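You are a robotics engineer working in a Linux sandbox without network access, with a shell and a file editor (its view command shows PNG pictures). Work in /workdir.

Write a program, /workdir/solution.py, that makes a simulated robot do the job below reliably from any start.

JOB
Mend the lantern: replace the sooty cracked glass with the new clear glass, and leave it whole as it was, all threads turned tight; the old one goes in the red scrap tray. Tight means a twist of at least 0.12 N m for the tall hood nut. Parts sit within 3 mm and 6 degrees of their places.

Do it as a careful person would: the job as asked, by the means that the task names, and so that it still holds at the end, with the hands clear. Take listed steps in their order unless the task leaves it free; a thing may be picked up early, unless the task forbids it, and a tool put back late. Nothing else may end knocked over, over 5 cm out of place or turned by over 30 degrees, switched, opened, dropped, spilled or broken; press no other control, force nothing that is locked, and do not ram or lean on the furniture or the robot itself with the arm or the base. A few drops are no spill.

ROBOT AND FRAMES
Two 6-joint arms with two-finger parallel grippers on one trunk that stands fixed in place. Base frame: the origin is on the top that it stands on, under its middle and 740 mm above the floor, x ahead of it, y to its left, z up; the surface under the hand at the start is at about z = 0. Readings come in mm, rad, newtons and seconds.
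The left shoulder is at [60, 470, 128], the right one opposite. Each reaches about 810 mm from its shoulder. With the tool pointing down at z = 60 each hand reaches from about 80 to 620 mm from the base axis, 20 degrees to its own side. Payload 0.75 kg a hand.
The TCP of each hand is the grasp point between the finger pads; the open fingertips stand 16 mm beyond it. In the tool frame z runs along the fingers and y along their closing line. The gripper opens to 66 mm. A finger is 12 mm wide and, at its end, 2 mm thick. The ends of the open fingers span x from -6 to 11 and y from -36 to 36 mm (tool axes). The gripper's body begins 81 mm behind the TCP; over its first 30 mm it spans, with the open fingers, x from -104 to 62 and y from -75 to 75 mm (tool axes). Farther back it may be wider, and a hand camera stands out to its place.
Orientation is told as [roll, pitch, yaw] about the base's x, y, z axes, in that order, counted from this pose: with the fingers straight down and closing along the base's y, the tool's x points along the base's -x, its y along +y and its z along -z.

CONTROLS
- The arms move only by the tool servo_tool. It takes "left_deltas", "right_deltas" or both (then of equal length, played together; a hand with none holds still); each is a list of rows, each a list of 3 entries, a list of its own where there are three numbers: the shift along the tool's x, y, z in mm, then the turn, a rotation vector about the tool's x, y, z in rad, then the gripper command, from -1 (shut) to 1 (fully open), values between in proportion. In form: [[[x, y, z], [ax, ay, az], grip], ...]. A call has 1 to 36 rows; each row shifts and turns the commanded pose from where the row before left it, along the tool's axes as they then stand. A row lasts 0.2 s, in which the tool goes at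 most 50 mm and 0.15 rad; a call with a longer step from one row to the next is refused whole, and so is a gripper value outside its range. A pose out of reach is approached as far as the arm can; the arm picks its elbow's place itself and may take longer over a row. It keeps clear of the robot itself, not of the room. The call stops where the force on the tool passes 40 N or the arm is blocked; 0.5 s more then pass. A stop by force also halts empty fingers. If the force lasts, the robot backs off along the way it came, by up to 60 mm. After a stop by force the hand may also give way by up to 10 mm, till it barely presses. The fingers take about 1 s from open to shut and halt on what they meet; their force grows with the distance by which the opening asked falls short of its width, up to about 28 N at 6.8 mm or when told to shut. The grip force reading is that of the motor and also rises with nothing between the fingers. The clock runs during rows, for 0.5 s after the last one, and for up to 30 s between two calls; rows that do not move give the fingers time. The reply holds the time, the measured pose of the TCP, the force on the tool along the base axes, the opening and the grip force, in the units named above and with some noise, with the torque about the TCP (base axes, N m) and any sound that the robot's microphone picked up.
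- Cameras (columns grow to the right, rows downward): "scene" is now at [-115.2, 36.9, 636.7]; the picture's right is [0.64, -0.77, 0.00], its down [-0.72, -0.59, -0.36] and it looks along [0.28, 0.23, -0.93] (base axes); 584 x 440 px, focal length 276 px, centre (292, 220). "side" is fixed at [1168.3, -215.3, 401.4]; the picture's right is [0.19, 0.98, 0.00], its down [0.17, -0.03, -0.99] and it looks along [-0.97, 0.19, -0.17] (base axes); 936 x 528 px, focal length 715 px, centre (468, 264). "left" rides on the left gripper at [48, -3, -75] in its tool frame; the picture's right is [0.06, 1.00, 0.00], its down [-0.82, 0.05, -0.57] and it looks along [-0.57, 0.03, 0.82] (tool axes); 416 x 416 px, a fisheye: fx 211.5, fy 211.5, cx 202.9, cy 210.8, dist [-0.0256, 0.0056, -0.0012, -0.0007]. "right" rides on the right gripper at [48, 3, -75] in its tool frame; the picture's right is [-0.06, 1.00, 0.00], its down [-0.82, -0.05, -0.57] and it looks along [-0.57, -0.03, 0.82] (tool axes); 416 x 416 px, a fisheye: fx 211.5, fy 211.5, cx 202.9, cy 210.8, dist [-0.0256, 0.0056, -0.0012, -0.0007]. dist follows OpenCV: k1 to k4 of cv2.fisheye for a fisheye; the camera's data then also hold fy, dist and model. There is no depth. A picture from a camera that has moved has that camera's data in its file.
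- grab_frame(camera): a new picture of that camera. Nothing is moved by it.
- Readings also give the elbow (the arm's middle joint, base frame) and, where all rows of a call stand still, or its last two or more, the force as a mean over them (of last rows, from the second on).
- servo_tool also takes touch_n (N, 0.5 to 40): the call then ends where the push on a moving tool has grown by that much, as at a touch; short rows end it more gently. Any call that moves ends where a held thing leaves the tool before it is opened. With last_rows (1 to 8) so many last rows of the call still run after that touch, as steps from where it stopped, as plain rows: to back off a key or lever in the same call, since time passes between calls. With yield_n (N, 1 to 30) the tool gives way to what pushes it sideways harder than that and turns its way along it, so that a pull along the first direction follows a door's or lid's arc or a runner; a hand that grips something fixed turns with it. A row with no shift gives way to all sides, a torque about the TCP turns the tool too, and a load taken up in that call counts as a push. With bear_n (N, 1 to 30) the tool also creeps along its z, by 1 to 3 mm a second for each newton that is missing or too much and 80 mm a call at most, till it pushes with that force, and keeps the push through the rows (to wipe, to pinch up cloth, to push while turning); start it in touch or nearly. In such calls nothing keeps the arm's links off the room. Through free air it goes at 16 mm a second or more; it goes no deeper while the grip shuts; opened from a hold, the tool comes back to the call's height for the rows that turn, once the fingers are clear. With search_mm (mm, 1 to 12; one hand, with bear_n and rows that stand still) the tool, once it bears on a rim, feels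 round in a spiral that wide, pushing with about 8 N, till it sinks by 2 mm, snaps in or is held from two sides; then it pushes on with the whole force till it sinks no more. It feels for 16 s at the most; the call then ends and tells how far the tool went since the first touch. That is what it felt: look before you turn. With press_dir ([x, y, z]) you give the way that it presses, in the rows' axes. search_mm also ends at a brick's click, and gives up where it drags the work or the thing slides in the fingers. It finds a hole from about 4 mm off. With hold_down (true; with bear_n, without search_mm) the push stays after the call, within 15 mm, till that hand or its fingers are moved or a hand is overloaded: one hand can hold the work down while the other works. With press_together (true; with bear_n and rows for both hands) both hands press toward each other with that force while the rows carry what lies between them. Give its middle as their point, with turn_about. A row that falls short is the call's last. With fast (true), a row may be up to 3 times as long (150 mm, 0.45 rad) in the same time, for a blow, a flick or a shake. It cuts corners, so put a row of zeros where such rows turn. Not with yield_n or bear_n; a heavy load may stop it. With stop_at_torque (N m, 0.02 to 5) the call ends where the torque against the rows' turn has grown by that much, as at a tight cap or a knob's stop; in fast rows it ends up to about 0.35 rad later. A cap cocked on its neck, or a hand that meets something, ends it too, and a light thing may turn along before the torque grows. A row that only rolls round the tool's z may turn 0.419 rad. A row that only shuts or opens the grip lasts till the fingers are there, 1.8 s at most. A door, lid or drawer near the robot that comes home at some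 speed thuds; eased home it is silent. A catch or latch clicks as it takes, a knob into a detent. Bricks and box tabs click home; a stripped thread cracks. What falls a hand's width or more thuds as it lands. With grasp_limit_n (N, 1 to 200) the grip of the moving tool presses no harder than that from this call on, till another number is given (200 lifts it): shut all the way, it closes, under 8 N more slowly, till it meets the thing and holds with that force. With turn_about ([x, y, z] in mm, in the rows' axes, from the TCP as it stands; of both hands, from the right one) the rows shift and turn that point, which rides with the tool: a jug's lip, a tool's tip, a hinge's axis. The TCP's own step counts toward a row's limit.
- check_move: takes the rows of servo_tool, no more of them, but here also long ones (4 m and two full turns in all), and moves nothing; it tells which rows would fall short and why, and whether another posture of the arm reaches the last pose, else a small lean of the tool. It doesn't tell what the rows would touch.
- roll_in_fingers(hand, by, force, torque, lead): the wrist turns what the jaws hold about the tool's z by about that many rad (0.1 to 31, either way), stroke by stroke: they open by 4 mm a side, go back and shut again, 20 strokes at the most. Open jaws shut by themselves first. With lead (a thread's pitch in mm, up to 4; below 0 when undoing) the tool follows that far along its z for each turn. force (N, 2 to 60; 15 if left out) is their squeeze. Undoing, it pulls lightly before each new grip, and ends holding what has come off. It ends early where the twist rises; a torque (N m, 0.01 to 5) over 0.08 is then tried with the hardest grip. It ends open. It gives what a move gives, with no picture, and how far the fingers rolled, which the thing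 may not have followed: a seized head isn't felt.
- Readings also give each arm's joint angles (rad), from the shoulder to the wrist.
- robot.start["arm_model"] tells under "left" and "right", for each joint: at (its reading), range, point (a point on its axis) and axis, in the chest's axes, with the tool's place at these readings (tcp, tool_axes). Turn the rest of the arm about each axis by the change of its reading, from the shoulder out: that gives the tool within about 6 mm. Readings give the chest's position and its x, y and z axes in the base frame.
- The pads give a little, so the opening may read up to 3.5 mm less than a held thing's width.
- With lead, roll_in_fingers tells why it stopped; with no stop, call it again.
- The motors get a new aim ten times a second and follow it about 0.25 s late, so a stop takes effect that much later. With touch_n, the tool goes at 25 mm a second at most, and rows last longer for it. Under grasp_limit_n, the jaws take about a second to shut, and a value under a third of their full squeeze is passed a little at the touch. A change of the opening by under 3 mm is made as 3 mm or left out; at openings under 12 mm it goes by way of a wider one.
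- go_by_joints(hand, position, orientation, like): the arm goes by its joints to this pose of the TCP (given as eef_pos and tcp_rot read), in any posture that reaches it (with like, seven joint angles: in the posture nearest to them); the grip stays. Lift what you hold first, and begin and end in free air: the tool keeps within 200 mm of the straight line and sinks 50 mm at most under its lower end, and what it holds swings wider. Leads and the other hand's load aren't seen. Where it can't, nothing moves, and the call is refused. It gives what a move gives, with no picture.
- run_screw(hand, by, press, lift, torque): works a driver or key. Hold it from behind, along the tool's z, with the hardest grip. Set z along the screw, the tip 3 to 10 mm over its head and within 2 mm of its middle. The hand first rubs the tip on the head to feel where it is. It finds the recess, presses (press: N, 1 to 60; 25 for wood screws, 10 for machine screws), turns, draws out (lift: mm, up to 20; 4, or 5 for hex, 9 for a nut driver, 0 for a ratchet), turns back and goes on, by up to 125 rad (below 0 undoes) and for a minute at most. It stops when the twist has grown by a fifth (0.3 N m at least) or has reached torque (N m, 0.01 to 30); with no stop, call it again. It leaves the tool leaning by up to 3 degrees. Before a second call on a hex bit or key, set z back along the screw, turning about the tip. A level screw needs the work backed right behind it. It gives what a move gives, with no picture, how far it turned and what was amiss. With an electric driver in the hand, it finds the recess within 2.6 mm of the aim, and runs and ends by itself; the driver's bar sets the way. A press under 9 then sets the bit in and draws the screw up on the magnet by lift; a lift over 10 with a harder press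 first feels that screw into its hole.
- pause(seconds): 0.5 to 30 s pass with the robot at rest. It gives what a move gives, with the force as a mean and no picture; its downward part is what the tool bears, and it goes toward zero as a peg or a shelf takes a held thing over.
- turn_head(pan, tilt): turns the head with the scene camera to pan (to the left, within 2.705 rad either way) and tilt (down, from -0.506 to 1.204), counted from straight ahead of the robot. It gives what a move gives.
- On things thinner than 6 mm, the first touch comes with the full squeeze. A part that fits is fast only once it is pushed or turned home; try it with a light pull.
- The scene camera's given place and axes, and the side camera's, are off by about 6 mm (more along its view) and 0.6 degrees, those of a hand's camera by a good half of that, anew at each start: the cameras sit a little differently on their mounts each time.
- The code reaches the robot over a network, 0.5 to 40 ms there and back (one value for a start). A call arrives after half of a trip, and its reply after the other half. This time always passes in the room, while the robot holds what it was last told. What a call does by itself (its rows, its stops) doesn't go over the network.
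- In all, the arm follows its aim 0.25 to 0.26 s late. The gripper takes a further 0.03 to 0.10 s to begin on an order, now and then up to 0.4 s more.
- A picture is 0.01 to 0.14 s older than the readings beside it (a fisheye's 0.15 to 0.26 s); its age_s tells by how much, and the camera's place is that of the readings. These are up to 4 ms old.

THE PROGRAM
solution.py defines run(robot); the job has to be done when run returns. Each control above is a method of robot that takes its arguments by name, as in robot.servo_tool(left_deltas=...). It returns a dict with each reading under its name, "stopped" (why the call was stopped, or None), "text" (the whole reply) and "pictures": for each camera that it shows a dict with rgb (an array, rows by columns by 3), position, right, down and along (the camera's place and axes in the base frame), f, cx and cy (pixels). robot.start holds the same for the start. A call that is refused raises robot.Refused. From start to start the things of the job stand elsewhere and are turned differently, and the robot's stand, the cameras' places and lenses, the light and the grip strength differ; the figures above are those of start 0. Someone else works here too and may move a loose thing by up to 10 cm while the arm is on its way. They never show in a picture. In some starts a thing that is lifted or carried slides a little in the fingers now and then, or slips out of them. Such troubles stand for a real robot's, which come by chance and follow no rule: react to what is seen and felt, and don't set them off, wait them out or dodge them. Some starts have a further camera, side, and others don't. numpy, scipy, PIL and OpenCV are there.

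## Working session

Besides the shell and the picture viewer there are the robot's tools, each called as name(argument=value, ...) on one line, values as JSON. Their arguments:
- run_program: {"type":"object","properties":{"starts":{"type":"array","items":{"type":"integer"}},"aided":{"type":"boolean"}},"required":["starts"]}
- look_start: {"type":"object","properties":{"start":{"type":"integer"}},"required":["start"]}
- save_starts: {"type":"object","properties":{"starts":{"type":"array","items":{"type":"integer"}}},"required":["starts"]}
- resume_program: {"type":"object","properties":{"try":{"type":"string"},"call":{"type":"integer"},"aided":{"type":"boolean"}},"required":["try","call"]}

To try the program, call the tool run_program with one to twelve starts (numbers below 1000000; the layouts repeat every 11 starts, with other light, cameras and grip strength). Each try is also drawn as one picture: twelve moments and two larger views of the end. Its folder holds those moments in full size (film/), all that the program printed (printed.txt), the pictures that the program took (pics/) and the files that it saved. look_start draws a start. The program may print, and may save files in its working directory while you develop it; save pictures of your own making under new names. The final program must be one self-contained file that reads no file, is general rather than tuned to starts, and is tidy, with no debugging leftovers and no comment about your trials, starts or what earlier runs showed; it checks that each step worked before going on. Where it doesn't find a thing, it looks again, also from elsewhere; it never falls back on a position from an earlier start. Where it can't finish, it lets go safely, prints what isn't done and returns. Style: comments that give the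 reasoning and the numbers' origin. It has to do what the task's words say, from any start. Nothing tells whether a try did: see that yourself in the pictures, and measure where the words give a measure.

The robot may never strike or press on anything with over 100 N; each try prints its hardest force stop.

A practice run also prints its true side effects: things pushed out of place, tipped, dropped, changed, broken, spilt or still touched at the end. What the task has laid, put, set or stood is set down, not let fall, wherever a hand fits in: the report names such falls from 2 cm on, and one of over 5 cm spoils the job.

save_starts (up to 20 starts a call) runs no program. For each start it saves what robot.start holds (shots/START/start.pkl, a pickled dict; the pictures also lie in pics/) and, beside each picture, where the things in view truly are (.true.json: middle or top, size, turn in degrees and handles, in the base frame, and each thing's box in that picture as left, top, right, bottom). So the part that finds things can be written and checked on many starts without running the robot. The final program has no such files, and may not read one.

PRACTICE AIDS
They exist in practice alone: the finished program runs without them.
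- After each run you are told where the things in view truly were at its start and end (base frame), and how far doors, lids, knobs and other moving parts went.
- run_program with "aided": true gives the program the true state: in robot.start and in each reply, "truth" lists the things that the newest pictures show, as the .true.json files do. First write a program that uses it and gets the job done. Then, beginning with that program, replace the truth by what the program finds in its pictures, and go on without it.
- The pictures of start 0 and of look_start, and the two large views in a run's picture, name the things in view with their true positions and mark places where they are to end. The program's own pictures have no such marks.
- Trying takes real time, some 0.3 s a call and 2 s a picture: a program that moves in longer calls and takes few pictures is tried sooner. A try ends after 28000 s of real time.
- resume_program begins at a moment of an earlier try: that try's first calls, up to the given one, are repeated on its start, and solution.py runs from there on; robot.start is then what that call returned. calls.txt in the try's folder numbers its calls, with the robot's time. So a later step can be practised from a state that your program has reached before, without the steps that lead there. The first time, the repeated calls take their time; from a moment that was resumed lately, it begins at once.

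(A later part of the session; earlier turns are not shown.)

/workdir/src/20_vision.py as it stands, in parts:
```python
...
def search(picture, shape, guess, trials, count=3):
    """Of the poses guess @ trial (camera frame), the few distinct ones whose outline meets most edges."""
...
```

```bash
cd /workdir; sed -n 441,862p src/60_job.py; cat dev/harness.py; cat dev/build.sh
```

```text
        turn is the grip's turn in the frame of that place.
        """
        thing, kind, guided = arm.load, arm.load.kind, goal is self.lantern
        top, entry = self.lift(kind, guided), ENTRY[kind] if guided else 0.0
        # After two misses the aim itself is likely to be off, so it is varied by about the holes' play.
        aside = 0.8 * heading(2.1 * attempt) * (attempt >= 2)

        def tool(height):
            return moved(self.place_at(thing, goal) @ pose(R=rot_z(turn - arm.turn)) @ inv(arm.grasp), [*aside, height])

        if isinstance(goal, Thing) and not any(self.sight_past(arm, goal, lambda: tool(top + 3)) for _ in range(4)):
            return None
        if not (arm.reaches(tool(top)) and arm.reaches(tool(0.0))):
            return None
        self.room.travel(arm, tool(top))
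        if not guided:
            self.look(arm)
        if top > entry + 16:
            arm.settle(tool(top), within=1.0, heights=4.0)
            arm.go(tool(entry + 12), 6.0)
            if guided:
                self.spot(arm, goal)
        bottom = apply(arm.grasp, (0, 0, -kind.height))
        height = arm.lower(tool(0.0), bottom, entry, 0.3 if guided else 2.0, STUD_X * bool(guided and kind.period))
        status(arm, 'lowered %.1f' % height)  #D
        return height

    def leave(self, arm, goal):
        """Set what the hand holds down at a goal and let go.  Gives whether it went down all the way."""
        thing, kind, guided = arm.load, arm.load.kind, goal is self.lantern
        for attempt in range(7 if guided else 2):
            efforts = self.efforts(arm, thing, self.place_at(thing, goal), guided, arm.lean_out)
            height = self.offer(arm, goal, arm.turn if guided and kind.period else TURNS[efforts.argmin()], attempt)
            if height is None:
                break
            if height < (2.0 if guided else 6.0):       # away from the lantern the arm's heights are good to 3 mm
                self.release(arm, goal)
                self.withdraw(arm, thing)
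                if self.spot(arm, thing) is None:
                    self.find(arm, thing)
                note('left', thing.name, thing.pose[:3, 3], thing.rise, truth(thing), truth(self.lantern))  #D
                return True
            arm.go(moved(arm.tool, (self.lift(kind, guided) - height) * UP), 4.0)
        return False

    def park(self, arm, place=None):
        """Set what the hand holds down on the table."""
        for _ in range(3):
            place = self.parking(arm, arm.load) if place is None else place
            if self.leave(arm, place):
                return
            self.room.bare &= norm(self.room.grid - place) > 50         # something lies there after all
            place = None
        raise Trouble("the %s cannot be set down" % arm.load.name)

    def sight_past(self, arm, goal, over):
        """Look at a goal past what the hand holds, from beside the tool pose over().  Gives whether it is still there."""
        shift = np.array(ASIDE[arm.load.kind] if goal is self.lantern else (0, 70, 0))
        views = [moved(over(), over()[:3, :3] @ (shift * [1, s, 1]) * [1, 1, 0]) for s in (1, -1)]
        views = [T for T in views if arm.reaches(T)] or [over()]
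        if not arm.reaches(views[0]):
            return False
        gaps = self.room.gaps(arm, [arm.cal.readings_for(T) for T in views], self.assembly())
        self.room.travel(arm, views[np.argmax(np.minimum(gaps, 50) - [0.01 * arm.distance(T[:3, 3]) for T in views])])
        off = self.spot(arm, goal)
        if off is None:
            self.find(arm, goal)
        return off is not None and off < 8

    def bring(self, thing, goal=None):
        """Take a thing to the lantern, to the tray, or (with no goal) to a free place on the table."""
        for _ in range(10):
            if self.arrived(thing, goal):
                return
            arm, stop = self.choose_arm(thing, goal) if goal else (self.main, self.parking(self.main, thing))
            note('bring', thing.name, arm.side, getattr(stop, 'name', stop))  #D
            if not arm.calibrated:
                self.calibrate(arm, min((self.tray, self.board), key=lambda mark: arm.distance(mark.pose[:3, 3])))
            if stop is self.tray:
                self.find(arm, stop)
            self.find(arm, thing)
            if self.take(arm, thing, stop):
                if not isinstance(stop, Thing):
                    self.park(arm, stop)
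                elif not self.leave(arm, stop):         # a new grip may do better
                    self.park(arm)
        raise Trouble("the %s does not get to its place" % thing.name)

    def choose_arm(self, thing, goal):
        """The arm for a thing's next move, and where it takes it: to the goal, or to where the other arm takes over."""
        efforts = [self.best_grip(arm, thing, goal)[0] + 2 * (not arm.calibrated) for arm in self.arms]
        if min(efforts) < np.inf:
            return self.arms[int(np.argmin(efforts))], goal
        giver = min(self.arms, key=lambda arm: arm.distance(thing.pose[:3, 3]))
        stop = self.handover(thing, goal, giver)
        if stop is None:
            raise Trouble("no way is found to get the %s to the %s" % (thing.name, goal.name))
        return giver, stop

    def arrived(self, thing, goal):
        """Whether a thing was last seen at its goal: within the job's 3 mm and 6 degrees, or clear of the tray's walls."""
        if goal is None or thing.mounted != (goal is self.lantern):
            return goal is None and not thing.mounted
        off = apply(inv(self.place_at(thing, goal)), thing.pose[:3, 3])
        if goal is self.tray:
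            return np.all(np.abs(off) < [34, 24, 8]) and tilt_of(thing.pose) < 0.1
        return norm(off) < 2.8 and tilt_of(thing.pose) < 0.08 and abs(goal.pose[2, 3] - TANK.height) < 4

    def recover(self):
        """Find again what has slipped out of a hand: on its place on the lantern, or else on the table."""
        arm = next(arm for arm in self.arms if arm.load)
        thing, last = arm.load, arm.tool @ arm.grasp
        note('SLIP', thing.name, last[:3, 3])  #D
        arm.load = None
        arm.go(moved(arm.tool, 30 * UP), 6.0)       # before they open: the shut fingers may be inside a tube
        arm.open_to(thing.kind.opening)
        slot = self.place_at(thing, self.lantern)
        if norm(last[:2, 3] - slot[:2, 3]) < 25:
            thing.pose, thing.mounted, thing.doubt, thing.rise = slot, True, 5.0, THREAD * (thing.kind is NUT)
            try:
                return self.find(arm, thing)
            except Trouble:
                pass
        thing.rest = thing.kind.height
        thing.pose, thing.mounted, thing.doubt = upright(last[:2, 3], thing.rest, yaw_of(last)), False, 30.0
        self.find(arm, thing)
        note('found', thing.name, thing.pose[:3, 3], truth(thing))  #D

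    # -- the nuts.  The wrist turns them in strokes; a roll above 0 turns a nut down.

    def sweep(self, arm, nut):
        """The least and the greatest yaw between which the hand can turn freely over a nut."""
        p = self.place_at(nut, self.lantern)[:3, 3] + NUT.grip_z * UP
        yaws = arm.azimuth(p) + np.linspace(-2.7, 2.7, 37)      # the wrist's range, less its reading's error
        free = self.room.gaps(arm, [arm.cal.readings_for(pointing_down(p, yaw)) for yaw in yaws], self.assembly() + [nut]) > 15
        runs = [[yaw for yaw, _ in run] for clear, run in itertools.groupby(zip(yaws, free), key=lambda pair: pair[1]) if clear]
        longest = max(runs, key=len, default=[])
        if len(longest) < 6:
            raise Trouble("there is no room to turn the " + nut.name)
        return longest[0], longest[-1]

    def grip_nut(self, arm, nut, way, squeeze):
        """Shut the fingers squarely on a nut on its stud, for a stroke down (way 1) or up (-1).  Gives the stroke's angle."""
        def grip():
            return pointing_down(nut.pose[:3, 3] + NUT.grip_z * UP, yaws[way > 0])

        for _ in range(6):
            if arm.grip == -1:          # still shut on it from the last stroke
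                yaws = self.sweep(arm, nut)
                arm.open_to(NUT.opening)
                arm.roll(arm.links.sign * (arm.cal.readings_for(grip())[5] - arm.q[5]))
            else:
                self.find(arm, nut)
                arm.open_to(NUT.opening)
                yaws = self.sweep(arm, nut)
                if not self.reach_round(arm, nut, grip):
                    continue
            # A few newtons sideways shift the whole lantern, so every stroke starts from a new look.
            if self.spot(arm, nut) is not None and norm(arm.miss(grip(), PADS[:3, 3])[0][:2]) < 6:
                arm.settle(grip(), PADS[:3, 3], 0.45)
                miss = norm(arm.miss(grip(), PADS[:3, 3])[0][:2])  #D
                arm.shut(squeeze)
                note('gripped', nut.name, 'miss', miss, 'rise', nut.rise, 'w', arm.width, truth(nut), truth(self.lantern))  #D
                if abs(arm.width - NUT.width) < 4:
                    return yaws[1] - yaws[0]
            self.withdraw(arm, nut)
        raise Trouble("the %s cannot be gripped" % nut.name)

    def held_rise(self, arm):
        """How far the nut in the hand is over its seat, by a new picture in which the lantern may be tipped."""
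        picture = self.look(arm)
        fit = locate(picture, self.shape_of(self.lantern), self.lantern.pose, LEANING, offsets(8.0, 1.0, (0.0, 2.0, 4.0)), WIDE)
        lantern = fit.place if fit.support > 0.5 else self.lantern.pose
        rise = (inv(lantern @ arm.load.slot(0.0)) @ arm.tool @ arm.grasp)[2, 3]
        note('held rise', rise, fit.support, fit.seen, fit.place[2, 3], np.degrees(tilt_of(fit.place)), truth(arm.load))  #D
        return rise

    def comes_away(self, arm):
        """Try the nut in the hand with a light pull.  One that is fast is left on its stud, still gripped.

        A free nut rises from the hood as far as the hand does.  On a fast one the fingers slide, or the lantern tips.
        """
        nut, before, z = arm.load, self.held_rise(arm), arm.tool[2, 3]
        for height in (6.0, 11.0):      # the longer pull only if the short one leaves a doubt
            for _ in range(4):
                if arm.tool[2, 3] < z + height - 1.5:
                    arm.go(moved(arm.tool, (z + height - arm.tool[2, 3]) * UP), 2.0)
            lifted = arm.tool[2, 3] - z
            share = (self.held_rise(arm) - before) / max(lifted, 3.0)
            if not 0.3 < share < 0.8:
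                break
        if share > 0.6:
            return True
        arm.go(moved(arm.tool, -lifted * UP), 2.0)
        self.release(arm, self.lantern)
        nut.rise, nut.doubt = before, 0.0
        nut.pose = self.lantern.pose @ nut.slot()
        return False

    def hold_nut(self, arm, nut):
        """Count the gripped nut as being in the hand."""
        arm.turn, arm.lean_out = wrap(yaw_of(arm.tool @ pose(R=FINGERS_DOWN)) - yaw_of(nut.pose)), 0.0
        self.hold(arm, nut)

    def take_off(self, nut):
        """Turn a nut off its stud and stand it on the table."""
        arm, turned = self.main, 0.0
        if nut.mounted and nut.rise < 1.5:
            # A tight nut lets go within 0.7 rad.  Pressed down meanwhile, the lantern does not turn along.
            self.grip_nut(arm, nut, -1, HARDEST)
            arm.roll(-0.7, 0.1, bear_n=6)
            status(arm, 'broke')  #D
        while nut.mounted:
            angle = self.grip_nut(arm, nut, -1, NUT.squeeze)
            arm.roll(-angle)
            turned += PITCH * angle / (2 * np.pi)
            # The fingers must not open on a free nut, so the pulls begin early: its rise is measured to about 0.3 mm.
            if max(nut.rise + PITCH * angle / (2 * np.pi), turned - 1.0) > THREAD - 0.6:
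                self.hold_nut(arm, nut)
                if self.comes_away(arm):
                    arm.go(moved(arm.tool, 12 * UP), 4.0)
                    self.park(arm)
                elif turned > 3 * THREAD:
                    raise Trouble("the %s does not come off" % nut.name)
        self.rescue(nut)

    def set_on(self, nut):
        """Set a nut on its stud and give it a first stroke, till a pull shows that its thread has taken."""
        arm = self.main
        for attempt in range(12):
            if not arm.load:
                self.find(arm, nut)
                self.rescue(nut)
            if nut.mounted:             # it has slipped on to its stud
                angle = self.grip_nut(arm, nut, 1, NUT.squeeze)
                self.hold_nut(arm, nut)
            else:
                if not arm.load and not self.take(arm, nut, self.lantern):
                    continue
                low, high = self.sweep(arm, nut)
                angle = high - low
                if self.offer(arm, self.lantern, high - yaw_of(self.lantern.pose), attempt) is None:
                    continue
            if self.held_rise(arm) < (THREAD + ENTRY[NUT]) / 2:         # else it stands on the stud's top
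                arm.roll(angle)
            if not self.comes_away(arm):
                return
            arm.go(moved(arm.tool, 6 * UP), 4.0)
            if attempt % 4 == 3:        # a new grip may do better
                self.park(arm)
        raise Trouble("the thread of the %s does not take" % nut.name)

    def tighten(self, nut):
        """Run a nut down and turn it tight.

        Its twist rises over the last radian.  At about 0.18 N m the lantern turns along on the table, which spares the
        thread.  A twist that the nut bears for some seconds is proof of its tightness, since it would give way else.
        """
        arm, idle, twists = self.main, [], []
        for _ in range(40):
            angle = self.grip_nut(arm, nut, 1, NUT.squeeze)
            if nut.rise > 1.6:          # a stroke's 0.7 mm, and twice the error of the measured rise
                if not arm.roll(angle, stop_at_torque=0.1):
                    idle.append(arm.steady_twist(3))
                continue
            arm.shut(HARDEST)
            arm.go(moved(arm.tool, -4.0 * UP), 2.0)     # some 8 N down, so that the lantern holds on to the table
            friction = np.clip(np.median(idle or [0.03]), 0.0, 0.05)       # the wrist's own, as a free nut shows it
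            while angle > 0.3:
                step = 0.05 if max(twists[-2:], default=0) > 0.05 else 0.25
                arm.roll(step)
                angle -= step
                twists.append((arm.steady_twist() if arm.twisting > friction + 0.04 else arm.twisting) - friction)
                note('twist %.3f' % twists[-1], 'friction %.3f' % friction, step)  #D
                # Aim a quarter over what is asked; settle for less only when the lantern has begun to follow.
                if np.mean(twists[-3:]) > 1.25 * TIGHT or sum(t > 1.08 * TIGHT for t in twists) >= 7:
                    self.withdraw(arm, nut)
                    self.find(arm, nut)
                    note('TIGHT', nut.name, nut.rise, truth(nut), truth(self.lantern))  #D
                    if nut.rise > 2.0:
                        raise Trouble("the %s has stuck above its seat" % nut.name)
                    return
            if sum(t > 0.7 * TIGHT for t in twists) > 20:
                break
        raise Trouble("the %s does not get tight" % nut.name)

    # -- a nut that has fallen

    @staticmethod
    def loose_grip(place, turn, lean):
        """The tool pose that grips a nut anywhere.  For one on its side, the turn counts from its axis."""
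        lying = tilt_of(place) > 0.8
        handle = apply(place, (0, 0, -15.0 if lying and abs(np.sin(turn)) > 0.5 else -6.0))     # end to end, or by its head
        handle[2] = max(handle[2], NUT.span(place)[0] + 11.5)
        return pointing_down(handle, turn + bearing(place[:3, 2]) * lying, lean) @ inv(TIPS)

    def strain(self, arm, nut, T):
        """How awkward it is to have the tool at T and to lift it from there; inf if impossible."""
        joints = [arm.cal.readings_for(moved(T, z * UP)) for z in (3.0, 45.0)]
        if not all(arm.links.allows(q) for q in joints) or not np.min(SWINGS) - 0.06 < -np.arcsin(T[2, 0]) < np.max(SWINGS) + 0.06:
            return np.inf
        gap = self.room.gaps(arm, joints, [nut]).min()
        return abs(joints[0][5]) / 2 + 6 * ramp(gap, 30, 2) if gap > 2 else np.inf

    def best_swing(self, arm, nut, place):
        """The least effort to get a nut at this place nearer to upright, and the turn and the two leans for it."""
        options = []
        for turn, (lean, after) in itertools.product(TURNS[::6] if tilt_of(place) > 0.8 else TURNS[::2], SWINGS):
            T = self.loose_grip(place, turn, lean)
            gain = (self.loose_grip(place, turn, after) @ inv(T) @ place)[2, 2] - place[2, 2]
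            if gain > -0.5:     # a hand that leans forward has its camera low, and sees the nut less well
                options.append((self.strain(arm, nut, T) + 5 * (1 - gain) + 1.5 * max(lean, 0), turn, lean, after))
        return min(options)

    @staticmethod
    def laid(arm, xy, yaw, lean):
        """The pose in which the nut in the hand rests on the table, with the tool at about this yaw and lean."""
        R = (pointing_down((0, 0, 0), yaw, lean) @ arm.grasp)[:3, :3]
        axis = UP * R[2, 2] if abs(R[2, 2]) > 0.7 else np.r_[R[:2, 2], np.clip(R[2, 2], 0, SLANT)]
        place = pose([*xy, 0], rot_exp(np.cross(R[:, 2], axis / norm(axis))) @ R)
        return moved(place, -NUT.span(place)[0] * UP)

    def lay_down(self, arm, lean):
        """Set the nut in the hand down with this lean, at a place and heading from which it is easy to take again."""
        nut, options = arm.load, []
        for i, xy in zip(range(15), self.room.free_places(nut, [arm], arm.tool[:3, 3])):
            for yaw in TURNS[::2]:
                place = self.laid(arm, xy, yaw, lean)
                effort = self.strain(arm, nut, place @ inv(arm.grasp))
                if effort < np.inf:
                    options.append((effort + (0 if stands(place) else self.best_swing(arm, nut, place)[0]), i, yaw, xy))
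            if options and min(options)[0] < 2.5:
                break
        if not options:
            raise Trouble("there is no room for the %s" % nut.name)
        _, _, yaw, xy = min(options)
        self.room.travel(arm, moved(self.laid(arm, xy, yaw, lean) @ inv(arm.grasp), 20 * UP))
        self.look(arm)
        height = arm.lower(self.laid(arm, xy, yaw, lean) @ inv(arm.grasp), TIPS[:3, 3], within=2.0)
        status(arm, 'laid %.1f' % height)  #D
        self.release(arm, xy)
        nut.doubt = 12.0        # it may roll or topple
        self.withdraw(arm, nut)

    def rescue(self, nut):
        """See to it that a loose nut stands on the table where the hand can take it; a quarter turn at a time rights it."""
        arm = self.main
        for _ in range(8):
            if nut.mounted or (stands(nut.pose) and nut.pose[2, 3] < BRIM
                               and self.efforts(arm, nut, nut.pose, False, 0.0).min() < np.inf):
                return
            arm.open_to(NUT.height + 12)
            effort, turn, lean, after = self.best_swing(arm, nut, nut.pose)
            note('rescue', nut.name, nut.pose[:3, 3], nut.pose[:3, 2], effort, turn, lean, after, truth(nut))  #D
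            if effort < np.inf and self.reach_round(arm, nut, lambda: self.loose_grip(nut.pose, turn, lean)):
                arm.shut(NUT.squeeze)
                status(arm, 'shut')  #D
                if NUT.width - 4 < arm.width < NUT.height + 4:
                    self.hold_nut(arm, nut)
                    arm.go(moved(arm.tool, 25 * UP), 4.0)
                    self.look(arm)
                    self.lay_down(arm, after)
                else:
                    self.withdraw(arm, nut)
            self.find(arm, nut)
        raise Trouble("the fallen %s cannot be stood up" % nut.name)

    # -- the whole

    def steps(self):
        """What is to be done, in order.  A step that is begun again takes up from the state that it finds."""
        yield "find the things", self.survey
        yield "look the lantern over", lambda: self.calibrate(self.main, self.lantern)
        for nut in self.nuts:
            yield "take off the " + nut.name, functools.partial(self.take_off, nut)
        for part in (self.hood, self.collar):
            yield "take off the " + part.name, functools.partial(self.bring, part)
        yield "put the old glass in the tray", functools.partial(self.bring, self.old, self.tray)
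        for part in (self.new, self.collar, self.hood):
            yield "put on the " + part.name, functools.partial(self.bring, part, self.lantern)
        for nut in self.nuts:
            yield "put on the " + nut.name, functools.partial(self.set_on, nut)
            yield "tighten the " + nut.name, functools.partial(self.tighten, nut)
        yield "take the hands away", lambda: self.room.stow(self.main)

    def do(self, step):
        for _ in range(6):
            try:
                return step()
            except Slip:
                self.recover()
        raise Trouble("things keep slipping out of the fingers")

    def let_go(self):
        """Leave the work safely: what is held goes on the table, and the open hands draw back."""
        for arm in self.arms:
            with contextlib.suppress(Trouble, Slip, arm.robot.Refused):
                if arm.load:
                    self.park(arm)
            with contextlib.suppress(Trouble, Slip, arm.robot.Refused):
                if arm.load:            # no free place is in reach: down where it is, till it bears
                    drop = arm.load.kind.span(arm.tool @ arm.grasp)[0]
                    arm.lower(moved(arm.tool, -drop * UP), PADS[:3, 3], within=5.0)
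            arm.load = None
            with contextlib.suppress(Trouble, arm.robot.Refused):
                if arm.grip == -1:
                    arm.open_to(min(arm.width + 12, 66))
                    arm.go(moved(arm.tool, 35 * UP), 6.0)
                self.room.stow(arm)


def run(robot):
    job = Job(robot)
    steps = list(job.steps())
    for i, (_, step) in enumerate(steps):
        try:
            job.do(step)
        except (Trouble, robot.Refused) as trouble:
            job.let_go()
            print("Stopped: %s.  Not done: %s." % (trouble, "; ".join(name for name, _ in steps[i:])))
            return
    print("The lantern is mended, both nuts are tight, and the old glass is in the tray.")
# development only: logs what the program sees and does
import pickle, time, traceback, re, os
LOG=open('log.txt','w',buffering=1)
DEG=np.array([1,1,1,57.3,57.3,57.3])
NOW={'t':0,'call':0,'pic':0,'truth':{},'job':None}
def note(*a):
    with np.printoptions(precision=1,suppress=True,linewidth=200):
        print('[%d %.0fs p%d]'%(NOW['call'],NOW['t'],NOW['pic']),*[('%.2f'%x if isinstance(x,float) else x) for x in a],file=LOG)
class Spy:
    def __init__(s,r): s._r=r; s.start=r.start; s.Refused=r.Refused
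    def __getattr__(s,n):
        f=getattr(s._r,n)
        def g(**k):
            L=f(**k)
            NOW['call']+=1
            if 'time_s' in L: NOW['t']=L['time_s']
            pass
            if L.get('truth') and n=='grab_frame': NOW['truth']=L['truth']
            if L.get('stopped'): note('STOP',n,{a:b for a,b in k.items() if 'deltas' not in a},L['stopped'][:150])
            extra=[l[:200] for l in L['text'].split('\n') if not l.startswith(('time_s','left_','right_','chest','head pan','taken','left joints','right joints','stopped','pictures','paused','waited','stops so far'))]
            if extra and n not in('check_move','grab_frame','pause'): note('TEXT',n,extra)
            return L
        return g
NAMES={'lantern':'tank','tray':'red scrap','board':'board','old glass':'sooty','new glass':'new clear','collar':'collar','hood':'green hood'}
def truth(th):
    name=NAMES.get(th.name,'nut')
    return ' '.join('T(%d,%d,%d y%d t%d)'%(*t['centre'][:2],t['foot_top_z'][1],t['yaw'],t.get('tilt',0)) for t in (NOW['truth'] or []) if name in t['name'] and 'centre' in t)
_look=Arm.look
def look(self,*a,**k):
    p=_look(self,*a,**k); NOW['pic']+=1;j=NOW['job']
    pickle.dump(dict(n=NOW['pic'],side=self.side,rgb=p.rgb.astype(np.uint8),clear=np.packbits(p.clear>0.5),pose=p.pose,mount=self.cal.mount(),q=self.q,width=self.width,truth=NOW['truth'],
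        load=self.load and self.load.name,grasp=self.grasp,things={t.name:(t.pose,t.mounted,t.rise,t.rest) for t in j.room.things},t=NOW['t']),open('pic%03d.pkl'%NOW['pic'],'wb'))
    return p
Arm.look=look
def status(a,tag=''):
    T=a.tool; s=a.side
    note(tag,'p',T[:3,3],'tilt',np.degrees(T[:2,2]),'roll %.2f'%a.q[5],'F',a.force,'tw %.3f'%a.twisting,'w',a.width,a.reply[s+'_gripper_force'])
def save_state(j,i):
    arms=[{k:v for k,v in a.__dict__.items() if k not in('robot','links','cal','reply','load')}|{'load':a.load and a.load.name,'cal':{k:v for k,v in a.cal.__dict__.items() if k not in('links','fingers')}} for a in j.arms]
    things=[{k:v for k,v in t.__dict__.items() if k not in('kind','shape')} for t in j.room.things]
    pickle.dump(dict(arms=arms,things=things,fixed=j.room.fixed,bare=j.room.bare,main=j.main and j.main.side,call=NOW['call']),open('state%02d.pkl'%i,'wb'))
def load_state(j,path):
    d=pickle.load(open(path,'rb'))
    for t,x in zip(j.room.things,d['things']): t.__dict__.update(x)
    for a,x in zip(j.arms,d['arms']):
        a.cal.__dict__.update(x.pop('cal'));a.cal.fingers=None;a.__dict__.update(x);a.load=a.load and [t for t in j.room.things if t.name==a.load][0]
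        if a.side==d['main']: j.main=a
    j.room.fixed,j.room.bare=d['fixed'],d['bare'];NOW['call']=d['call']
def drive(robot,resume=None,last=99):
    """resume=(run dir, step)"""
    j=NOW['job']=Job(Spy(robot));t0=time.time()
    if resume: load_state(j,'/workdir/runs/%s/state%02d.pkl'%resume)
    try:
        for i,(name,step) in enumerate(j.steps()):
            if resume and i<resume[1]: continue
            save_state(j,i);note('STEP',i,name,'real %.0f cpu %.0f'%(time.time()-t0,time.process_time()))
            if i>last: break
            j.do(step)
        else: save_state(j,i+1);note('STEP',i+1,'END')
    except Exception as e:
        note(traceback.format_exc());print('failed',name,repr(e));j.let_go()
    return j
#!/bin/bash
# usage: build.sh [experiment.py]   (without: the final file, with the development lines taken out)
cd /workdir
if [ -n "$1" ]; then cat src/*.py dev/harness.py "$1" > solution.py; else cat src/*.py | grep -v '#D$' > solution.py; fi
python3 -m py_compile solution.py
```

```bash
cd /workdir; for s in 50; do awk '/STEP 7/,0' runs/020_start$s/log.txt | cut -c1-330 | head -90; done
```

```text
[433 638s p73] STEP 7 put on the new glass real 1279 cpu 51
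[433 638s p73] bring new glass right lantern
[437 654s p74] near new glass 0.30 0.00 257 [-12.2  -4.9   3.6   1.2  -2.3  -0. ] [  42.8 -284.9   81.6]
[437 654s p74] far new glass 0.85 0.00 334 1.00 [  58.6 -331.4   78.2] [ 0. -0.  1.] T(58,-331,78 y44 t0)
[437 654s p74] grip new glass 0.14 0.00 0.00
[441 668s p75] near new glass 0.85 0.00 281 [ 0.3 -0.9  0.2 -0.3 -0.1  0.3] [  59.5 -331.1   78.4]
[449 677s p75] shut p [  59.8 -330.9   69.9] tilt [ 0.4 -0.5] roll -0.01 F [-0.7 -1.6 -1.1] tw 0.046 w 55.90 8.30
[452 680s p76]   held new glass 0.69 229 [ 0.3 -0.4  0.2  0.  -0.   0. ] 55.90
[455 687s p77]   held new glass 0.52 229 [-2.5  0.4  1.9 -0.5 -0.7 -0. ] 55.90
[455 687s p77] near lantern 0.90 0.85 115 [ 2.3 -4.6 -4.3  0.5 -0.5  1.9] [  55.8 -133.4  149.1]
[461 695s p78]   held new glass 0.58 225 [ 2.7 -0.2 -1.9  0.2  1.1 -0. ] 55.90
[461 695s p78] near lantern 0.69 0.58 142 [-0.8  1.1  0.8 -0.2 -0.5 -0.4] [  56.7 -132.4  149.8]
[473 706s p78]   steered [-0.3 -0.4 -8.7] [-0.2 -0.2 -0.3]
[480 711s p78]   trace -0.3 -0.3 -13.4 0 | -0.0 -0.4 -12.0 -0 | -1.2 0.3 -10.1 3 | -0.9 0.3 -8.3 2 | -0.2 -0.4 -8.4 1 | 0.4 -0.1 -6.7 -2 | 0.5 -0.0 -5.9 -2 | 0.5 -0.1 -5.4 -1 | 0.8 -0.8 -4.4 2 | 0.6 -1.1 -4.2 8
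[480 711s p78] lowered 4.1 p [  56.5 -131.2  132.2] tilt [-0.2 -1.7] roll -0.14 F [0.  0.2 2.2] tw -0.010 w 55.90 9.80
[484 719s p79]   held new glass 0.56 221 [ 0.4 -0.1  0.1 -0.1  1.7 -0. ] 55.90
[484 719s p79] near lantern 0.91 0.82 117 [ 0.7 -0.5 -0.2  0.   0.7  0.1] [  56.3 -133.1  149.6]
[488 725s p80]   held new glass 0.63 223 [ 0.3 -0.  -0.3  0.3 -0.4 -0. ] 55.90
[488 725s p80] near lantern 0.58 0.43 148 [ 0.2  0.4  0.3 -0.2 -0.4  0.1] [  56.8 -133.3  149.9]
[488 725s p80] far lantern 0.62 0.47 148 0.60 [  56.6 -132.1  150.7] [0. 0. 1.] T(57,-134,149 y-83 t0)
[498 736s p80]   steered [ 0.4  0.  -6.2] [ 0.4 -0.  -0.2]
[512 747s p80]   trace 1.2 0.3 -15.1 -2 | 0.1 -0.7 -14.8 0 | 0.5 -0.6 -12.4 -0 | -2.0 0.7 -9.8 3 | 0.0 1.4 -7.4 1 | -0.1 -0.0 -6.2 -1 | -0.2 -0.0 -5.7 -1 | -0.1 -0.8 -5.1 0 | -0.1 -0.9 -5.1 7 | -0.4 -1.3 -4.1 7 | -0.5 -1.3 -4.0 8 | -1.0 -1.0 -2.4 9 | -1.0 -1.0 -2.1 10 | -1.1 -1.5 -1.8 11 | -1.1 -2.4 0.5 12 | -1.2 -2.4 1.8 11 | -
[512 747s p80] lowered -8.3 p [  57.8 -132.2  119.8] tilt [-0.1  0.1] roll -0.14 F [ 0.5  3.  11.6] tw -0.046 w 55.90 10.20
[516 752s p81] near lantern 0.53 0.61 354 [-0.3  0.9  0.  -0.2 -0.3 -0.5] [  57.2 -132.7  149.7]
[516 752s p81] far lantern 0.53 0.59 354 1.00 [  57.2 -132.7  149.8] [-0.  0.  1.] T(57,-134,149 y-83 t0)
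[519 760s p82] near lantern 0.57 0.60 384 [ 0.2 -0.2  0.7 -0.   0.  -0.2] [  56.2 -133.3  150.3]
[519 760s p82] far lantern 0.58 0.56 380 1.00 [  56.2 -133.1  150.7] [-0.  0.  1.] T(57,-134,149 y-83 t0)
[522 768s p83] near lantern 0.53 0.62 379 [ 0.7 -0.2  0.9 -0.   0.2 -0.1] [  56.2 -133.9  150.5]
[522 768s p83] far lantern 0.53 0.64 379 1.00 [  56.3 -133.8  150.6] [-0. -0.  1.] T(57,-134,149 y-83 t0)
[525 775s p84] near lantern 0.54 0.63 406 [ 0.9 -1.   1.9  0.2 -0.2  0.3] [  55.5 -134.2  151.5]
[525 775s p84] far lantern 0.57 0.51 404 1.00 [  55.9 -132.6  152.4] [-0.  0.  1.] T(57,-134,149 y-83 t0)
[528 784s p85] near lantern 0.55 0.52 377 [ 0.9 -0.4  0.9  0.1  0.2  0.1] [  56.  -134.   150.5]
[528 784s p85] far lantern 0.58 0.49 398 1.00 [  55.5 -131.   151.4] [-0.  0.  1.] T(57,-134,149 y-83 t0)
[531 795s p86] near lantern 0.59 0.56 443 [ 1.5  1.9  0.2 -1.4  0.5  1.7] [  58.4 -134.3  149.8]
[531 795s p86] far lantern 0.62 0.54 421 1.00 [  55.5 -129.   149.5] [-0.  0.  1.] T(57,-134,149 y-83 t0)
[534 805s p87] near lantern 0.64 0.72 397 [ 0.3 -0.2 -0.8 -0.3  0.2  0. ] [  56.2 -133.4  148.8]
[534 805s p87]   own new glass 0.46 167 [-0.4 -0.  -1.3 -0.  -0.1  0. ]
[537 809s p88] near lantern 0.61 0.69 439 [-1.6  0.5 -0.5 -0.1 -0.3  0.9] [  56.4 -131.8  148.3]
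[537 809s p88]   own new glass 0.41 167 [-1.4  2.1  5.8 -0.   0.1  0. ]
[540 816s p89] near lantern 0.56 0.47 409 [ 2.4 -0.6  0.9  0.3  0.3 -1.3] [  56.2 -134.2  149.1]
[540 816s p89] far lantern 0.66 0.39 443 1.00 [  57.1 -125.8  151. ] [0.  0.1 1. ] T(57,-134,149 y-83 t0)
[540 816s p89]   own new glass 0.74 167 [-0.1 -0.   0.7  0.  -0.   0. ]
[540 816s p89] left new glass [  57.1 -126.8  138.8] 0.00 T(59,-131,145 y51 t8) T(57,-134,149 y-83 t0)
[540 816s p89] bring new glass right lantern
[543 824s p90] near lantern 0.53 0.31 377 [-0.6 -0.1 -0.5 -0.   0.1  2.7] [  57.  -125.2  150.5]
[543 824s p90] far lantern 0.60 0.55 402 1.00 [  56.1 -132.5  150.2] [-0.  0.  1.] T(57,-134,149 y-83 t0)
[546 831s p91] near lantern 0.52 0.34 397 [-0.3 -0.2  0.5 -0.1 -0.2  1.6] [  57.  -125.5  151.5]
[546 831s p91] far lantern 0.54 0.47 385 1.00 [  56.7 -131.7  151.6] [0. 0. 1.] T(57,-134,149 y-83 t0)
[549 839s p92] near lantern 0.52 0.37 406 [ 5.9 -0.1  1.  -0.3  3.1  5.9] [  57.2 -131.5  152.5]
[549 839s p92] far lantern 0.58 0.56 406 1.00 [  55.9 -132.3  152.6] [0. 0. 1.] T(57,-134,149 y-83 t0)
[552 846s p93] near lantern 0.50 0.41 397 [ 2.1 -1.8  0.6  1.   1.   5.2] [  55.4 -127.8  151.9]
[552 846s p93] far lantern 0.56 0.52 385 1.00 [  56.7 -131.7  151. ] [0. 0. 1.] T(57,-134,149 y-83 t0)
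[555 858s p94] near lantern 0.60 0.49 410 [ 2.2 -2.6 -1.9  1.1  1.8  4.9] [  54.6 -128.2  149.4]
[555 858s p94] far lantern 0.60 0.64 439 1.00 [  54.9 -134.7  149.1] [-0. -0.  1.] T(57,-134,149 y-83 t0)
[558 870s p95] near lantern 0.37 0.54 393 [ 3.9 -7.3 -2.6  1.1  0.2  0.3] [  49.9 -130.1  148.9]
[558 870s p95] far lantern 0.60 0.63 405 0.99 [  55.1 -134.   149.3] [-0. -0.  1.] T(57,-134,149 y-83 t0)
[561 879s p96] near lantern 0.61 0.47 436 [-1.   0.   1.   0.   0.   4.1] [  57.2 -124.7  151.9]
[561 879s p96]   own new glass 0.60 167 [-0.  -0.1 -0.2 -0.  -0.1  0. ]
[561 879s p96] grip new glass 0.20 -3.14 0.00
[565 885s p97] near lantern 0.61 0.33 358 [-0.2  0.  -1.4  0.1 -0.6 -0.3] [  57.2 -124.6  150.5]
[565 885s p97] far lantern 0.58 0.36 359 1.00 [  57.5 -126.   152.1] [0.  0.1 1. ] T(57,-134,149 y-83 t0)
[565 885s p97] bring new glass right lantern
[568 893s p98] near lantern 0.53 0.42 375 [ 0.1 -0.5 -1.5  0.4 -0.1  3. ] [  56.6 -125.   150.4]
[568 893s p98] far lantern 0.52 0.53 387 1.00 [  57.9 -131.   150.2] [0. 0. 1.] T(57,-134,149 y-83 t0)
[571 898s p99] near lantern 0.53 0.42 398 [-0.7 -0.7 -1.7  0.3 -1.4  3.4] [  56.4 -124.2  150.2]
[571 898s p99] far lantern 0.54 0.58 377 1.00 [  56.  -133.8  150.1] [-0. -0.  1.] T(57,-134,149 y-83 t0)
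[574 906s p100] near lantern 0.53 0.39 405 [ 6.7 -2.2  0.1  1.   2.9  3.1] [  55.6 -131.6  152.6]
[574 906s p100] far lantern 0.56 0.50 406 1.00 [  55.8 -131.9  152.5] [-0.  0.  1.] T(57,-134,149 y-83 t0)
[577 914s p101] near lantern 0.54 0.33 398 [ 5.8 -1.2 -1.2  0.7  3.2  2.2] [  56.5 -130.7  151.3]
[577 914s p101] far lantern 0.51 0.47 377 1.00 [  56.  -133.8  150.6] [-0. -0.  1.] T(57,-134,149 y-83 t0)
[580 924s p102] near lantern 0.53 0.45 441 [ 0.6  0.4 -1.4 -0.8  0.2  2.1] [  57.6 -125.4  150.6]
[580 924s p102] far lantern 0.63 0.66 441 1.00 [  56.1 -133.2  149.4] [0. 0. 1.] T(57,-134,149 y-83 t0)
[583 936s p103] near lantern 0.50 0.37 373 [ 2.6  0.2  1.  -1.   0.8  3.2] [  57.7 -127.2  153.1]
[583 936s p103] far lantern 0.54 0.53 376 0.92 [  55.7 -131.1  151.6] [0. 0. 1.] T(57,-134,149 y-83 t0)
[586 945s p104] near lantern 0.60 0.70 442 [ 8.2 -1.5 -3.2  0.9  5.1  2.9] [  56.4 -133.2  149.5]
[586 945s p104] far lantern 0.57 0.55 441 1.00 [  56.  -131.   148.7] [-0.  0.  1.] T(57,-134,149 y-83 t0)
[589 955s p105] near lantern 0.54 0.32 400 [-0.7 -0.3 -1.7  0.3 -0.8 -2. ] [  56.8 -124.2  150.1]
[589 955s p105] far lantern 0.55 0.50 383 1.00 [  56.5 -133.5  149.5] [-0. -0.  1.] T(57,-134,149 y-83 t0)
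[592 965s p106] near lantern 0.63 0.66 440 [ 2.  -3.9 -1.4  2.1  0.5  2.8] [  53.5 -127.2  150.7]
[592 965s p106]   own new glass 0.86 167 [-0.7  3.5  1.3 -2.8  3.6  0.1]
[592 965s p106] grip new glass 1.04 -3.14 0.00
[596 971s p107] near lantern 0.58 0.40 360 [-2.8  4.2 -0.3 -2.  -1.7 -0.2] [  57.2 -123.9  150.3]
[596 971s p107] far lantern 0.56 0.41 355 1.00 [  58.  -127.6  153.8] [0.  0.1 1. ] T(57,-134,149 y-83 t0)
[596 971s p107] bring new glass right lantern
[599 977s p108] near lantern 0.50 0.48 375 [-0.7 -0.8 -0.5  0.6  0.1 -2.4] [  52.6 -126.7  150.1]
[599 977s p108] far lantern 0.57 0.48 396 1.00 [  55.9 -132.3  150.1] [-0.  0.  1.] T(57,-134,149 y-83 t0)
[602 984s p109] near lantern 0.51 0.46 399 [ 0.2 -0.9  0.6  0.8  0.1 -2.1] [  52.6 -127.4  151.3]
[602 984s p109] far lantern 0.54 0.44 383 1.00 [  56.1 -131.8  151.3] [-0.  0.  1.] T(57,-134,149 y-83 t0)
[605 992s p110] near lantern 0.51 0.44 404 [ 3.9  1.4  1.1 -1.   2.  -0.5] [  55.4 -130.8  152.2]
[605 992s p110] far lantern 0.51 0.50 406 1.00 [  55.7 -132.9  152.5] [-0.  0.  1.] T(57,-134,149 y-83 t0)
```

```bash
cd /workdir; for s in 54; do awk '/STEP 7/,0' runs/020_start$s/log.txt | cut -c1-330 | head -80; done
```

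```text
[384 518s p53] STEP 7 put on the new glass real 1072 cpu 28
[384 518s p53] bring new glass left lantern
[390 537s p53]   fingers 1.00 1.0 [-2.1 -1.9  3.8]
[390 537s p54] sight board 1.00 1.00 150 [-10.  -32.3   1.1  -4.    1.1  -0.6]
[390 537s p54]   cal 0.71 [ 0.7 -0.1  0.   4.2  0.5 -0.2] [-1.9 -1.9  3.7] [-198.5  181.9    8. ]
[393 542s p54]   fingers 0.98 0.9544995 [-2.  -1.8  3.7]
[393 542s p55] sight board 0.95 0.95 160 [-0.9 -0.3  0.3  0.5  0.4 -0.2]
[393 542s p55]   cal 0.79 [ 0.5  0.1 -0.2  4.2  0.8 -1.5] [-2.  -1.9  3.7] [-198.7  182.1    8. ]
[396 548s p55]   fingers 1.00 1.0 [-2.1 -1.9  3.8]
[396 548s p56] sight board 1.00 1.00 160 [ 0.2 -0.1 -0.7 -0.2 -0.3  0. ]
[396 548s p56]   cal 1.20 [ 0.5 -0.1 -0.1  4.2  0.7 -1.4] [-2.  -1.8  3.7] [-198.3  182.7    8. ]
[399 552s p56]   fingers 0.99 0.9521781 [-2.1 -1.9  3.8]
[399 552s p57] sight board 1.00 1.00 160 [ 0.4  0.3 -0.4  0.1  0.   0.1]
[399 552s p57]   cal 1.15 [ 0.6 -0.1 -0.2  4.2  0.8 -1.4] [-1.9 -1.9  3.7] [-198.   182.9    8. ]
[402 559s p57]   fingers 1.00 0.922995 [-2.  -1.9  3.7]
[402 559s p58] sight board 1.00 1.00 160 [-0.2 -0.1 -0.2 -0.1  0.3 -0.1]
[402 559s p58]   cal 1.42 [ 0.6 -0.1 -0.2  4.2  0.9 -1.3] [-1.9 -1.9  3.7] [-197.9  183.     8. ]
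[405 566s p58]   fingers 0.96 0.8581994 [-1.9 -1.9  3.7]
[405 566s p59] sight board 1.00 1.00 148 [ 0.6  0.1  0.  -0.   0.3  0. ]
[405 566s p59]   cal 1.53 [ 0.6 -0.1 -0.1  4.2  0.9 -1.2] [-1.9 -1.9  3.7] [-197.8  183.1    8. ]
[408 569s p60] near new glass 0.25 0.00 256 [ 2.1 -5.5 -0.9 -4.4 -2.2 -0. ] [-197.9  179.5   77.1]
[408 569s p60] far new glass 0.45 0.00 145 0.68 [-63.3 197.7  84.1] [0.2 0.3 0.9] T(-4,178,70 y135 t0)
[411 581s p61] near new glass 0.32 0.00 253 [-4.1  5.5 -0.9 -2.7 -0.3  0. ] [-204.1  190.5   77.1]
[411 581s p61] far new glass 0.69 0.00 250 1.00 [-18.  178.   63.8] [-0.1  0.1  1. ] T(-4,178,70 y135 t0)
[411 581s p61] grip new glass 2.74 -0.26 0.20
[415 600s p62] near new glass 0.45 0.00 263 [ 3.5  0.6  2.3 -4.3  2.1 -0.5] [-18.6 174.6  66.2]
[415 600s p62] far new glass 0.75 0.00 266 1.00 [-15.9 176.7  70.1] [0. 0. 1.] T(-4,178,70 y135 t0)
[415 600s p62] bring new glass left lantern
[418 612s p63] near new glass 0.79 0.00 277 [ 0.6  0.1 -0.3  0.  -0.4 -0. ] [-15.4 176.8  69.8]
[418 612s p63] grip new glass 2.61 0.00 0.20
[422 616s p64] near new glass 0.77 0.00 267 [ 0.  -0.3  0.4 -0.3 -0.  -0.2] [-15.7 176.9  70.2]
[427 622s p64] shut p [-15.  177.3  61. ] tilt [ -2.8 -11.4] roll 0.02 F [-0.   1.   3.1] tw 0.055 w 57.50 8.80
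[430 625s p65]   held new glass 0.72 174 [ 0.4  0.5  0.1  0.  -0.2  0. ] 57.50
[434 635s p66]   held new glass 0.70 173 [ 0. -0. -0. -0. -0. -0.] 57.50
[434 635s p66] near lantern 0.87 0.73 133 [ -5.2 -13.1   1.    0.4  -0.6  -2.4] [133.8 -41.1 150. ]
[437 639s p67]   held new glass 0.73 173 [-0.   0.   0.  -0.1 -0.   0. ] 57.50
[437 639s p67] near lantern 0.76 0.42 131 [ 1.5 -0.2  1.2 -0.   0.9 -0.4] [134.9 -42.  151.2]
[443 646s p68]   held new glass 0.72 173 [ 0.1 -0.1 -0.1  0.1 -0.  -0. ] 57.50
[443 646s p68] near lantern 0.73 0.50 151 [-2.  -0.4 -1.4  0.3 -0.9  0.5] [133.  -41.2 149.8]
[450 651s p68]   steered [ 0.7 -1.2 -6.5] [-0.4 -0.1  0.1]
[465 662s p68]   trace -2.4 -0.5 -9.5 0 | -0.5 -1.0 -6.0 1 | 0.4 0.5 -6.9 -2 | -0.0 0.5 -6.9 -1 | -0.1 0.9 -6.7 2 | 0.3 -0.8 -6.0 -1 | -0.4 -0.3 -5.0 -2 | -1.1 2.8 -6.4 -2 | -0.9 2.1 -4.8 2 | 0.7 0.2 -1.9 0 | 0.6 0.3 -1.9 2 | 0.5 -0.1 -0.6 3 | 0.6 1.4 0.3 6 | 0.2 2.0 0.9 10 | -0.0 2.1 1.1 10 | -0.1 2.1 1.8 11
[465 662s p68] lowered -1.8 p [132.1 -42.2 125.8] tilt [10.3 -6.2] roll 0.98 F [1.  6.6 0.7] tw 0.051 w 57.50 8.60
[469 666s p69] near lantern 0.71 0.47 353 [ 0.3 -1.8 -0.2  1.  -0.   1.8] [132.3 -43.  149.7]
[469 666s p69]   own new glass 0.81 167 [-0.1  0.1  0.2 -0.3  0.4  0. ]
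[469 666s p69] left new glass [132.5 -42.6 136.8] 0.00 T(152,-36,136 y-154 t0) T(153,-34,149 y149 t0)
[469 666s p69] STEP 8 put on the collar real 1332 cpu 70
[469 666s p69] bring collar right lantern
[473 678s p70] near collar 0.82 0.80 288 [ 0.  -0.6  0.1 -0.5 -0.8  0. ] [ 319.7 -482.9   22. ]
[473 678s p70] grip collar 1.32 -3.14 0.00
[477 682s p71] near collar 0.77 0.67 276 [-0.2  0.4  0.1  0.4  0.5 -0. ] [ 319.9 -483.3   22.2]
[484 690s p71] shut p [ 319.6 -483.3   24.5] tilt [ 1.  -0.1] roll -0.09 F [ 5.7 -0.3 -1.6] tw -0.066 w 37.40 9.40
[487 693s p72]   held collar 0.71 231 [ 0.1  0.  -0.3  0.2  0.3 -0.6] 37.40
[490 702s p73]   held collar 0.55 236 [-0.3  0.1 -4.4 -0.5 -0.3 -1.5] 37.40
[490 702s p73] near lantern 0.62 0.49 172 [ 4.1 13.6 -1.4 -0.4 -0.  -0.7] [142.9 -33.5 148.7]
[493 705s p74]   held collar 0.58 234 [ 0.1  0.   0.1 -0.1  0.2 -0. ] 37.40
[493 705s p74] near lantern 0.65 0.57 181 [ 0.6 -0.4  0.8  0.2  0.2  2.8] [143.2 -34.1 149.5]
[497 709s p74]   steered [  0.1   0.2 -15. ] [0.2 0.1 0.3]
[503 714s p74]   trace 1.0 -0.2 -20.4 -0 | 0.5 -0.0 -14.9 2 | -0.5 0.2 -13.2 -3 | -0.6 0.2 -13.1 2 | -0.6 0.1 -13.0 1 | -0.6 0.1 -13.0 4 | -0.6 -0.0 -13.0 8
[503 714s p74] lowered 13.0 p [143.7 -34.1 175.5] tilt [1.2 0.7] roll -1.31 F [0.2 1.6 6.2] tw 0.013 w 37.40 9.40
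[507 718s p75]   held collar 0.57 234 [ 0.1 -0.1  0.1  0.   0.8  0.1] 37.40
[507 718s p75] near lantern 0.60 0.76 167 [ 0.2  4.  -0.  -1.9  0.3 -4.1] [145.3 -30.7 149.6]
[514 725s p75]   steered [ -0.    0.3 -15.2] [0.2 0.3 0.2]
[532 738s p75]   trace -0.1 0.1 -25.2 -3 | -2.2 -0.7 -24.1 1 | 1.3 1.1 -19.3 2 | 0.6 0.2 -16.4 2 | -0.7 0.3 -15.4 -0 | -0.3 0.4 -13.8 0 | -0.4 0.4 -12.9 3 | 0.1 -1.5 -11.6 -4 | 0.2 -1.9 -11.1 2 | -0.0 -1.0 -9.7 3 | 0.2 -0.5 -8.1 4 | 0.7 -0.3 -6.7 8 | 0.4 -0.5 -5.9 8 | 0.5 -0.4 -4.5 10 | 0.3 -0.5 -1.9 9 | 0.3 -0.5 -1.8 8 | 0.4 -0
[532 738s p75] lowered 0.5 p [144.6 -29.7 163. ] tilt [ 0.9 -0.9] roll -1.23 F [-0.1 -3.3  1.9] tw -0.061 w 37.40 9.70
[536 741s p76] near lantern 0.35 0.30 364 [-2.8 -2.4  0.4  0.6 -1.5  2.7] [141.7 -31.1 149.9]
[536 741s p76] far lantern 0.47 0.49 371 0.94 [145.1 -30.  151.6] [-0.  0.  1.] T(153,-34,149 y149 t0)
[539 751s p77] near lantern 0.41 0.36 395 [-0.6 -1.8  2.  -0.  -0.   2.9] [143.9 -31.9 151.5]
[539 751s p77] far lantern 0.46 0.34 410 0.93 [145.4 -30.  149.7] [0. 0. 1.] T(153,-34,149 y149 t0)
[542 760s p78] near lantern 0.43 0.32 393 [-0.3  1.3 -0.  -2.5 -0.3  4.3] [145.8 -29.5 149.5]
[542 760s p78] far lantern 0.44 0.32 394 0.85 [144.4 -28.4 148. ] [0.  0.1 1. ] T(153,-34,149 y149 t0)
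[545 769s p79] near lantern 0.33 0.45 422 [-4.8  4.9 -0.6  0.8  0.2  6.3] [144.  -24.  148.9]
[545 769s p79] far lantern 0.46 0.43 423 0.90 [144.1 -28.4 154.6] [-0.   0.1  1. ] T(153,-34,149 y149 t0)
[548 779s p80] near lantern 0.45 0.32 394 [-1.7  1.1 -0.5 -2.6 -0.9  2.5] [144.6 -28.9 149. ]
[548 779s p80] far lantern 0.45 0.31 403 0.88 [146.  -28.7 149.1] [0.  0.1 1. ] T(153,-34,149 y149 t0)
[551 790s p81] near lantern 0.46 0.37 429 [-0.8 -4.1 -1.3  1.  -0.7  2.2] [142.4 -33.7 148.4]
[551 790s p81] far lantern 0.57 0.50 429 1.00 [144.9 -31.6 148.7] [0. 0. 1.] T(153,-34,149 y149 t0)
[554 800s p82] near lantern 0.39 0.40 432 [-1.5 -1.7 -1.4 -0.4 -0.7  3.2] [143.1 -31.4 148.2]
[554 800s p82] far lantern 0.46 0.49 426 0.97 [145.8 -30.6 153. ] [0. 0. 1.] T(153,-34,149 y149 t0)
[557 811s p83] near lantern 0.61 0.56 437 [-0.3 -0.9  0.7 -0.8 -0.2  6.1] [144.6 -31.3 150.2]
[557 811s p83]   own collar 0.85 288 [-1.9  1.9  4.6 -5.9 -5.5 -0.2]
```

```bash
cd /workdir; cat > dev/tr1.py <<'E'
import re,sys,glob
step=sys.argv[1].split(',')
for d in sorted(sum([glob.glob('/workdir/runs/%s*'%r) for r in sys.argv[2:]],[])):
    cur=None
    try: L=open(d+'/log.txt').read().split('\n')
    except: continue
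    n=0
    for i,l in enumerate(L):
        m=re.search(r'STEP (\d+)',l)
        if m: cur=m.group(1);n=0
        if cur in step and 'trace' in l and n<4:
            n+=1
            t=[x.split() for x in l.split('trace')[1].split('|')]
            print(d[-11:],cur,' '.join('%.0f:%s'%(-float(x[2]),x[3]) for x in t if len(x)==4),'=>',L[i+1].split()[4], 'xy',t[-1][:2])
E
python3 dev/tr1.py 7 020
```

```text
020_start44 7 17:-1 16:2 13:3 12:2 9:3 6:2 6:-1 6:1 4:4 3:5 2:4 1:9 => 1.2 xy ['2.2', '1.1']
020_start45 7 20:1 18:1 17:0 17:-2 17:-2 15:2 13:2 8:1 8:-1 7:-4 6:1 2:1 0:3 -0:7 -1:10 => -0.8 xy ['0.6', '-1.7']
020_start46 7 17:-3 16:0 15:2 14:0 12:1 9:2 7:1 6:-1 4:-4 3:1 1:2 1:5 -0:6 => -0.2 xy ['0.3', '1.4']
020_start47 7 17:-1 14:-0 14:2 12:3 10:4 8:2 6:1 6:2 5:1 5:3 5:8 4:11 => 4.1 xy ['-0.1', '2.1']
020_start47 7 17:0 15:1 14:3 12:2 10:3 9:4 7:2 5:-2 4:-1 2:-2 2:2 0:7 0:10 -0:14 => -0.2 xy ['0.3', '1.8']
020_start48 7 10:0 8:-0 7:0 6:3 3:2 2:3 1:2 1:8 => 0.5 xy ['0.9', '1.1']
020_start48 7 15:-0 13:0 10:-0 9:-1 8:1 6:2 4:-1 3:-1 2:1 0:7 -0:8 -0:12 => -0.1 xy ['0.1', '-1.5']
020_start49 7 16:-2 18:-4 16:-4 15:2 5:3 1:1 1:1 1:1 -1:-2 -1:0 -1:3 -1:6 -1:7 => -0.8 xy ['-0.1', '-0.4']
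020_start50 7 13:0 12:-0 10:3 8:2 8:1 7:-2 6:-2 5:-1 4:2 4:8 => 4.1 xy ['0.6', '-1.1']
020_start50 7 15:-2 15:0 12:-0 10:3 7:1 6:-1 6:-1 5:0 5:7 4:7 4:8 2:9 2:10 2:11 -0:12 -2:11 -3:12 -6:12 -8:12 => -8.3 xy ['-1.3', '-1.0']
020_start51 7 12:-4 10:-0 8:-0 7:-4 5:1 4:2 3:3 1:-1 -0:9 => -0.3 xy ['0.8', '0.9']
020_start52 7 14:1 13:-1 11:1 10:2 9:1 8:2 6:-3 6:-4 5:-3 3:-2 1:1 0:7 -0:10 -1:12 -2:13 -2:14 -3:14 -4:14 -6:14 -8:14 => -8.3 xy ['-0.1', '5.4']
020_start53 7 11:0 11:-1 10:2 10:-3 10:-0 9:1 8:2 4:2 3:-2 2:3 -1:3 -1:6 -1:12 => -1.3 xy ['-0.8', '2.5']
020_start54 7 10:0 6:1 7:-2 7:-1 7:2 6:-1 5:-2 6:-2 5:2 2:0 2:2 1:3 -0:6 -1:10 -1:10 -2:11 => -1.8 xy ['-0.1', '2.1']
```

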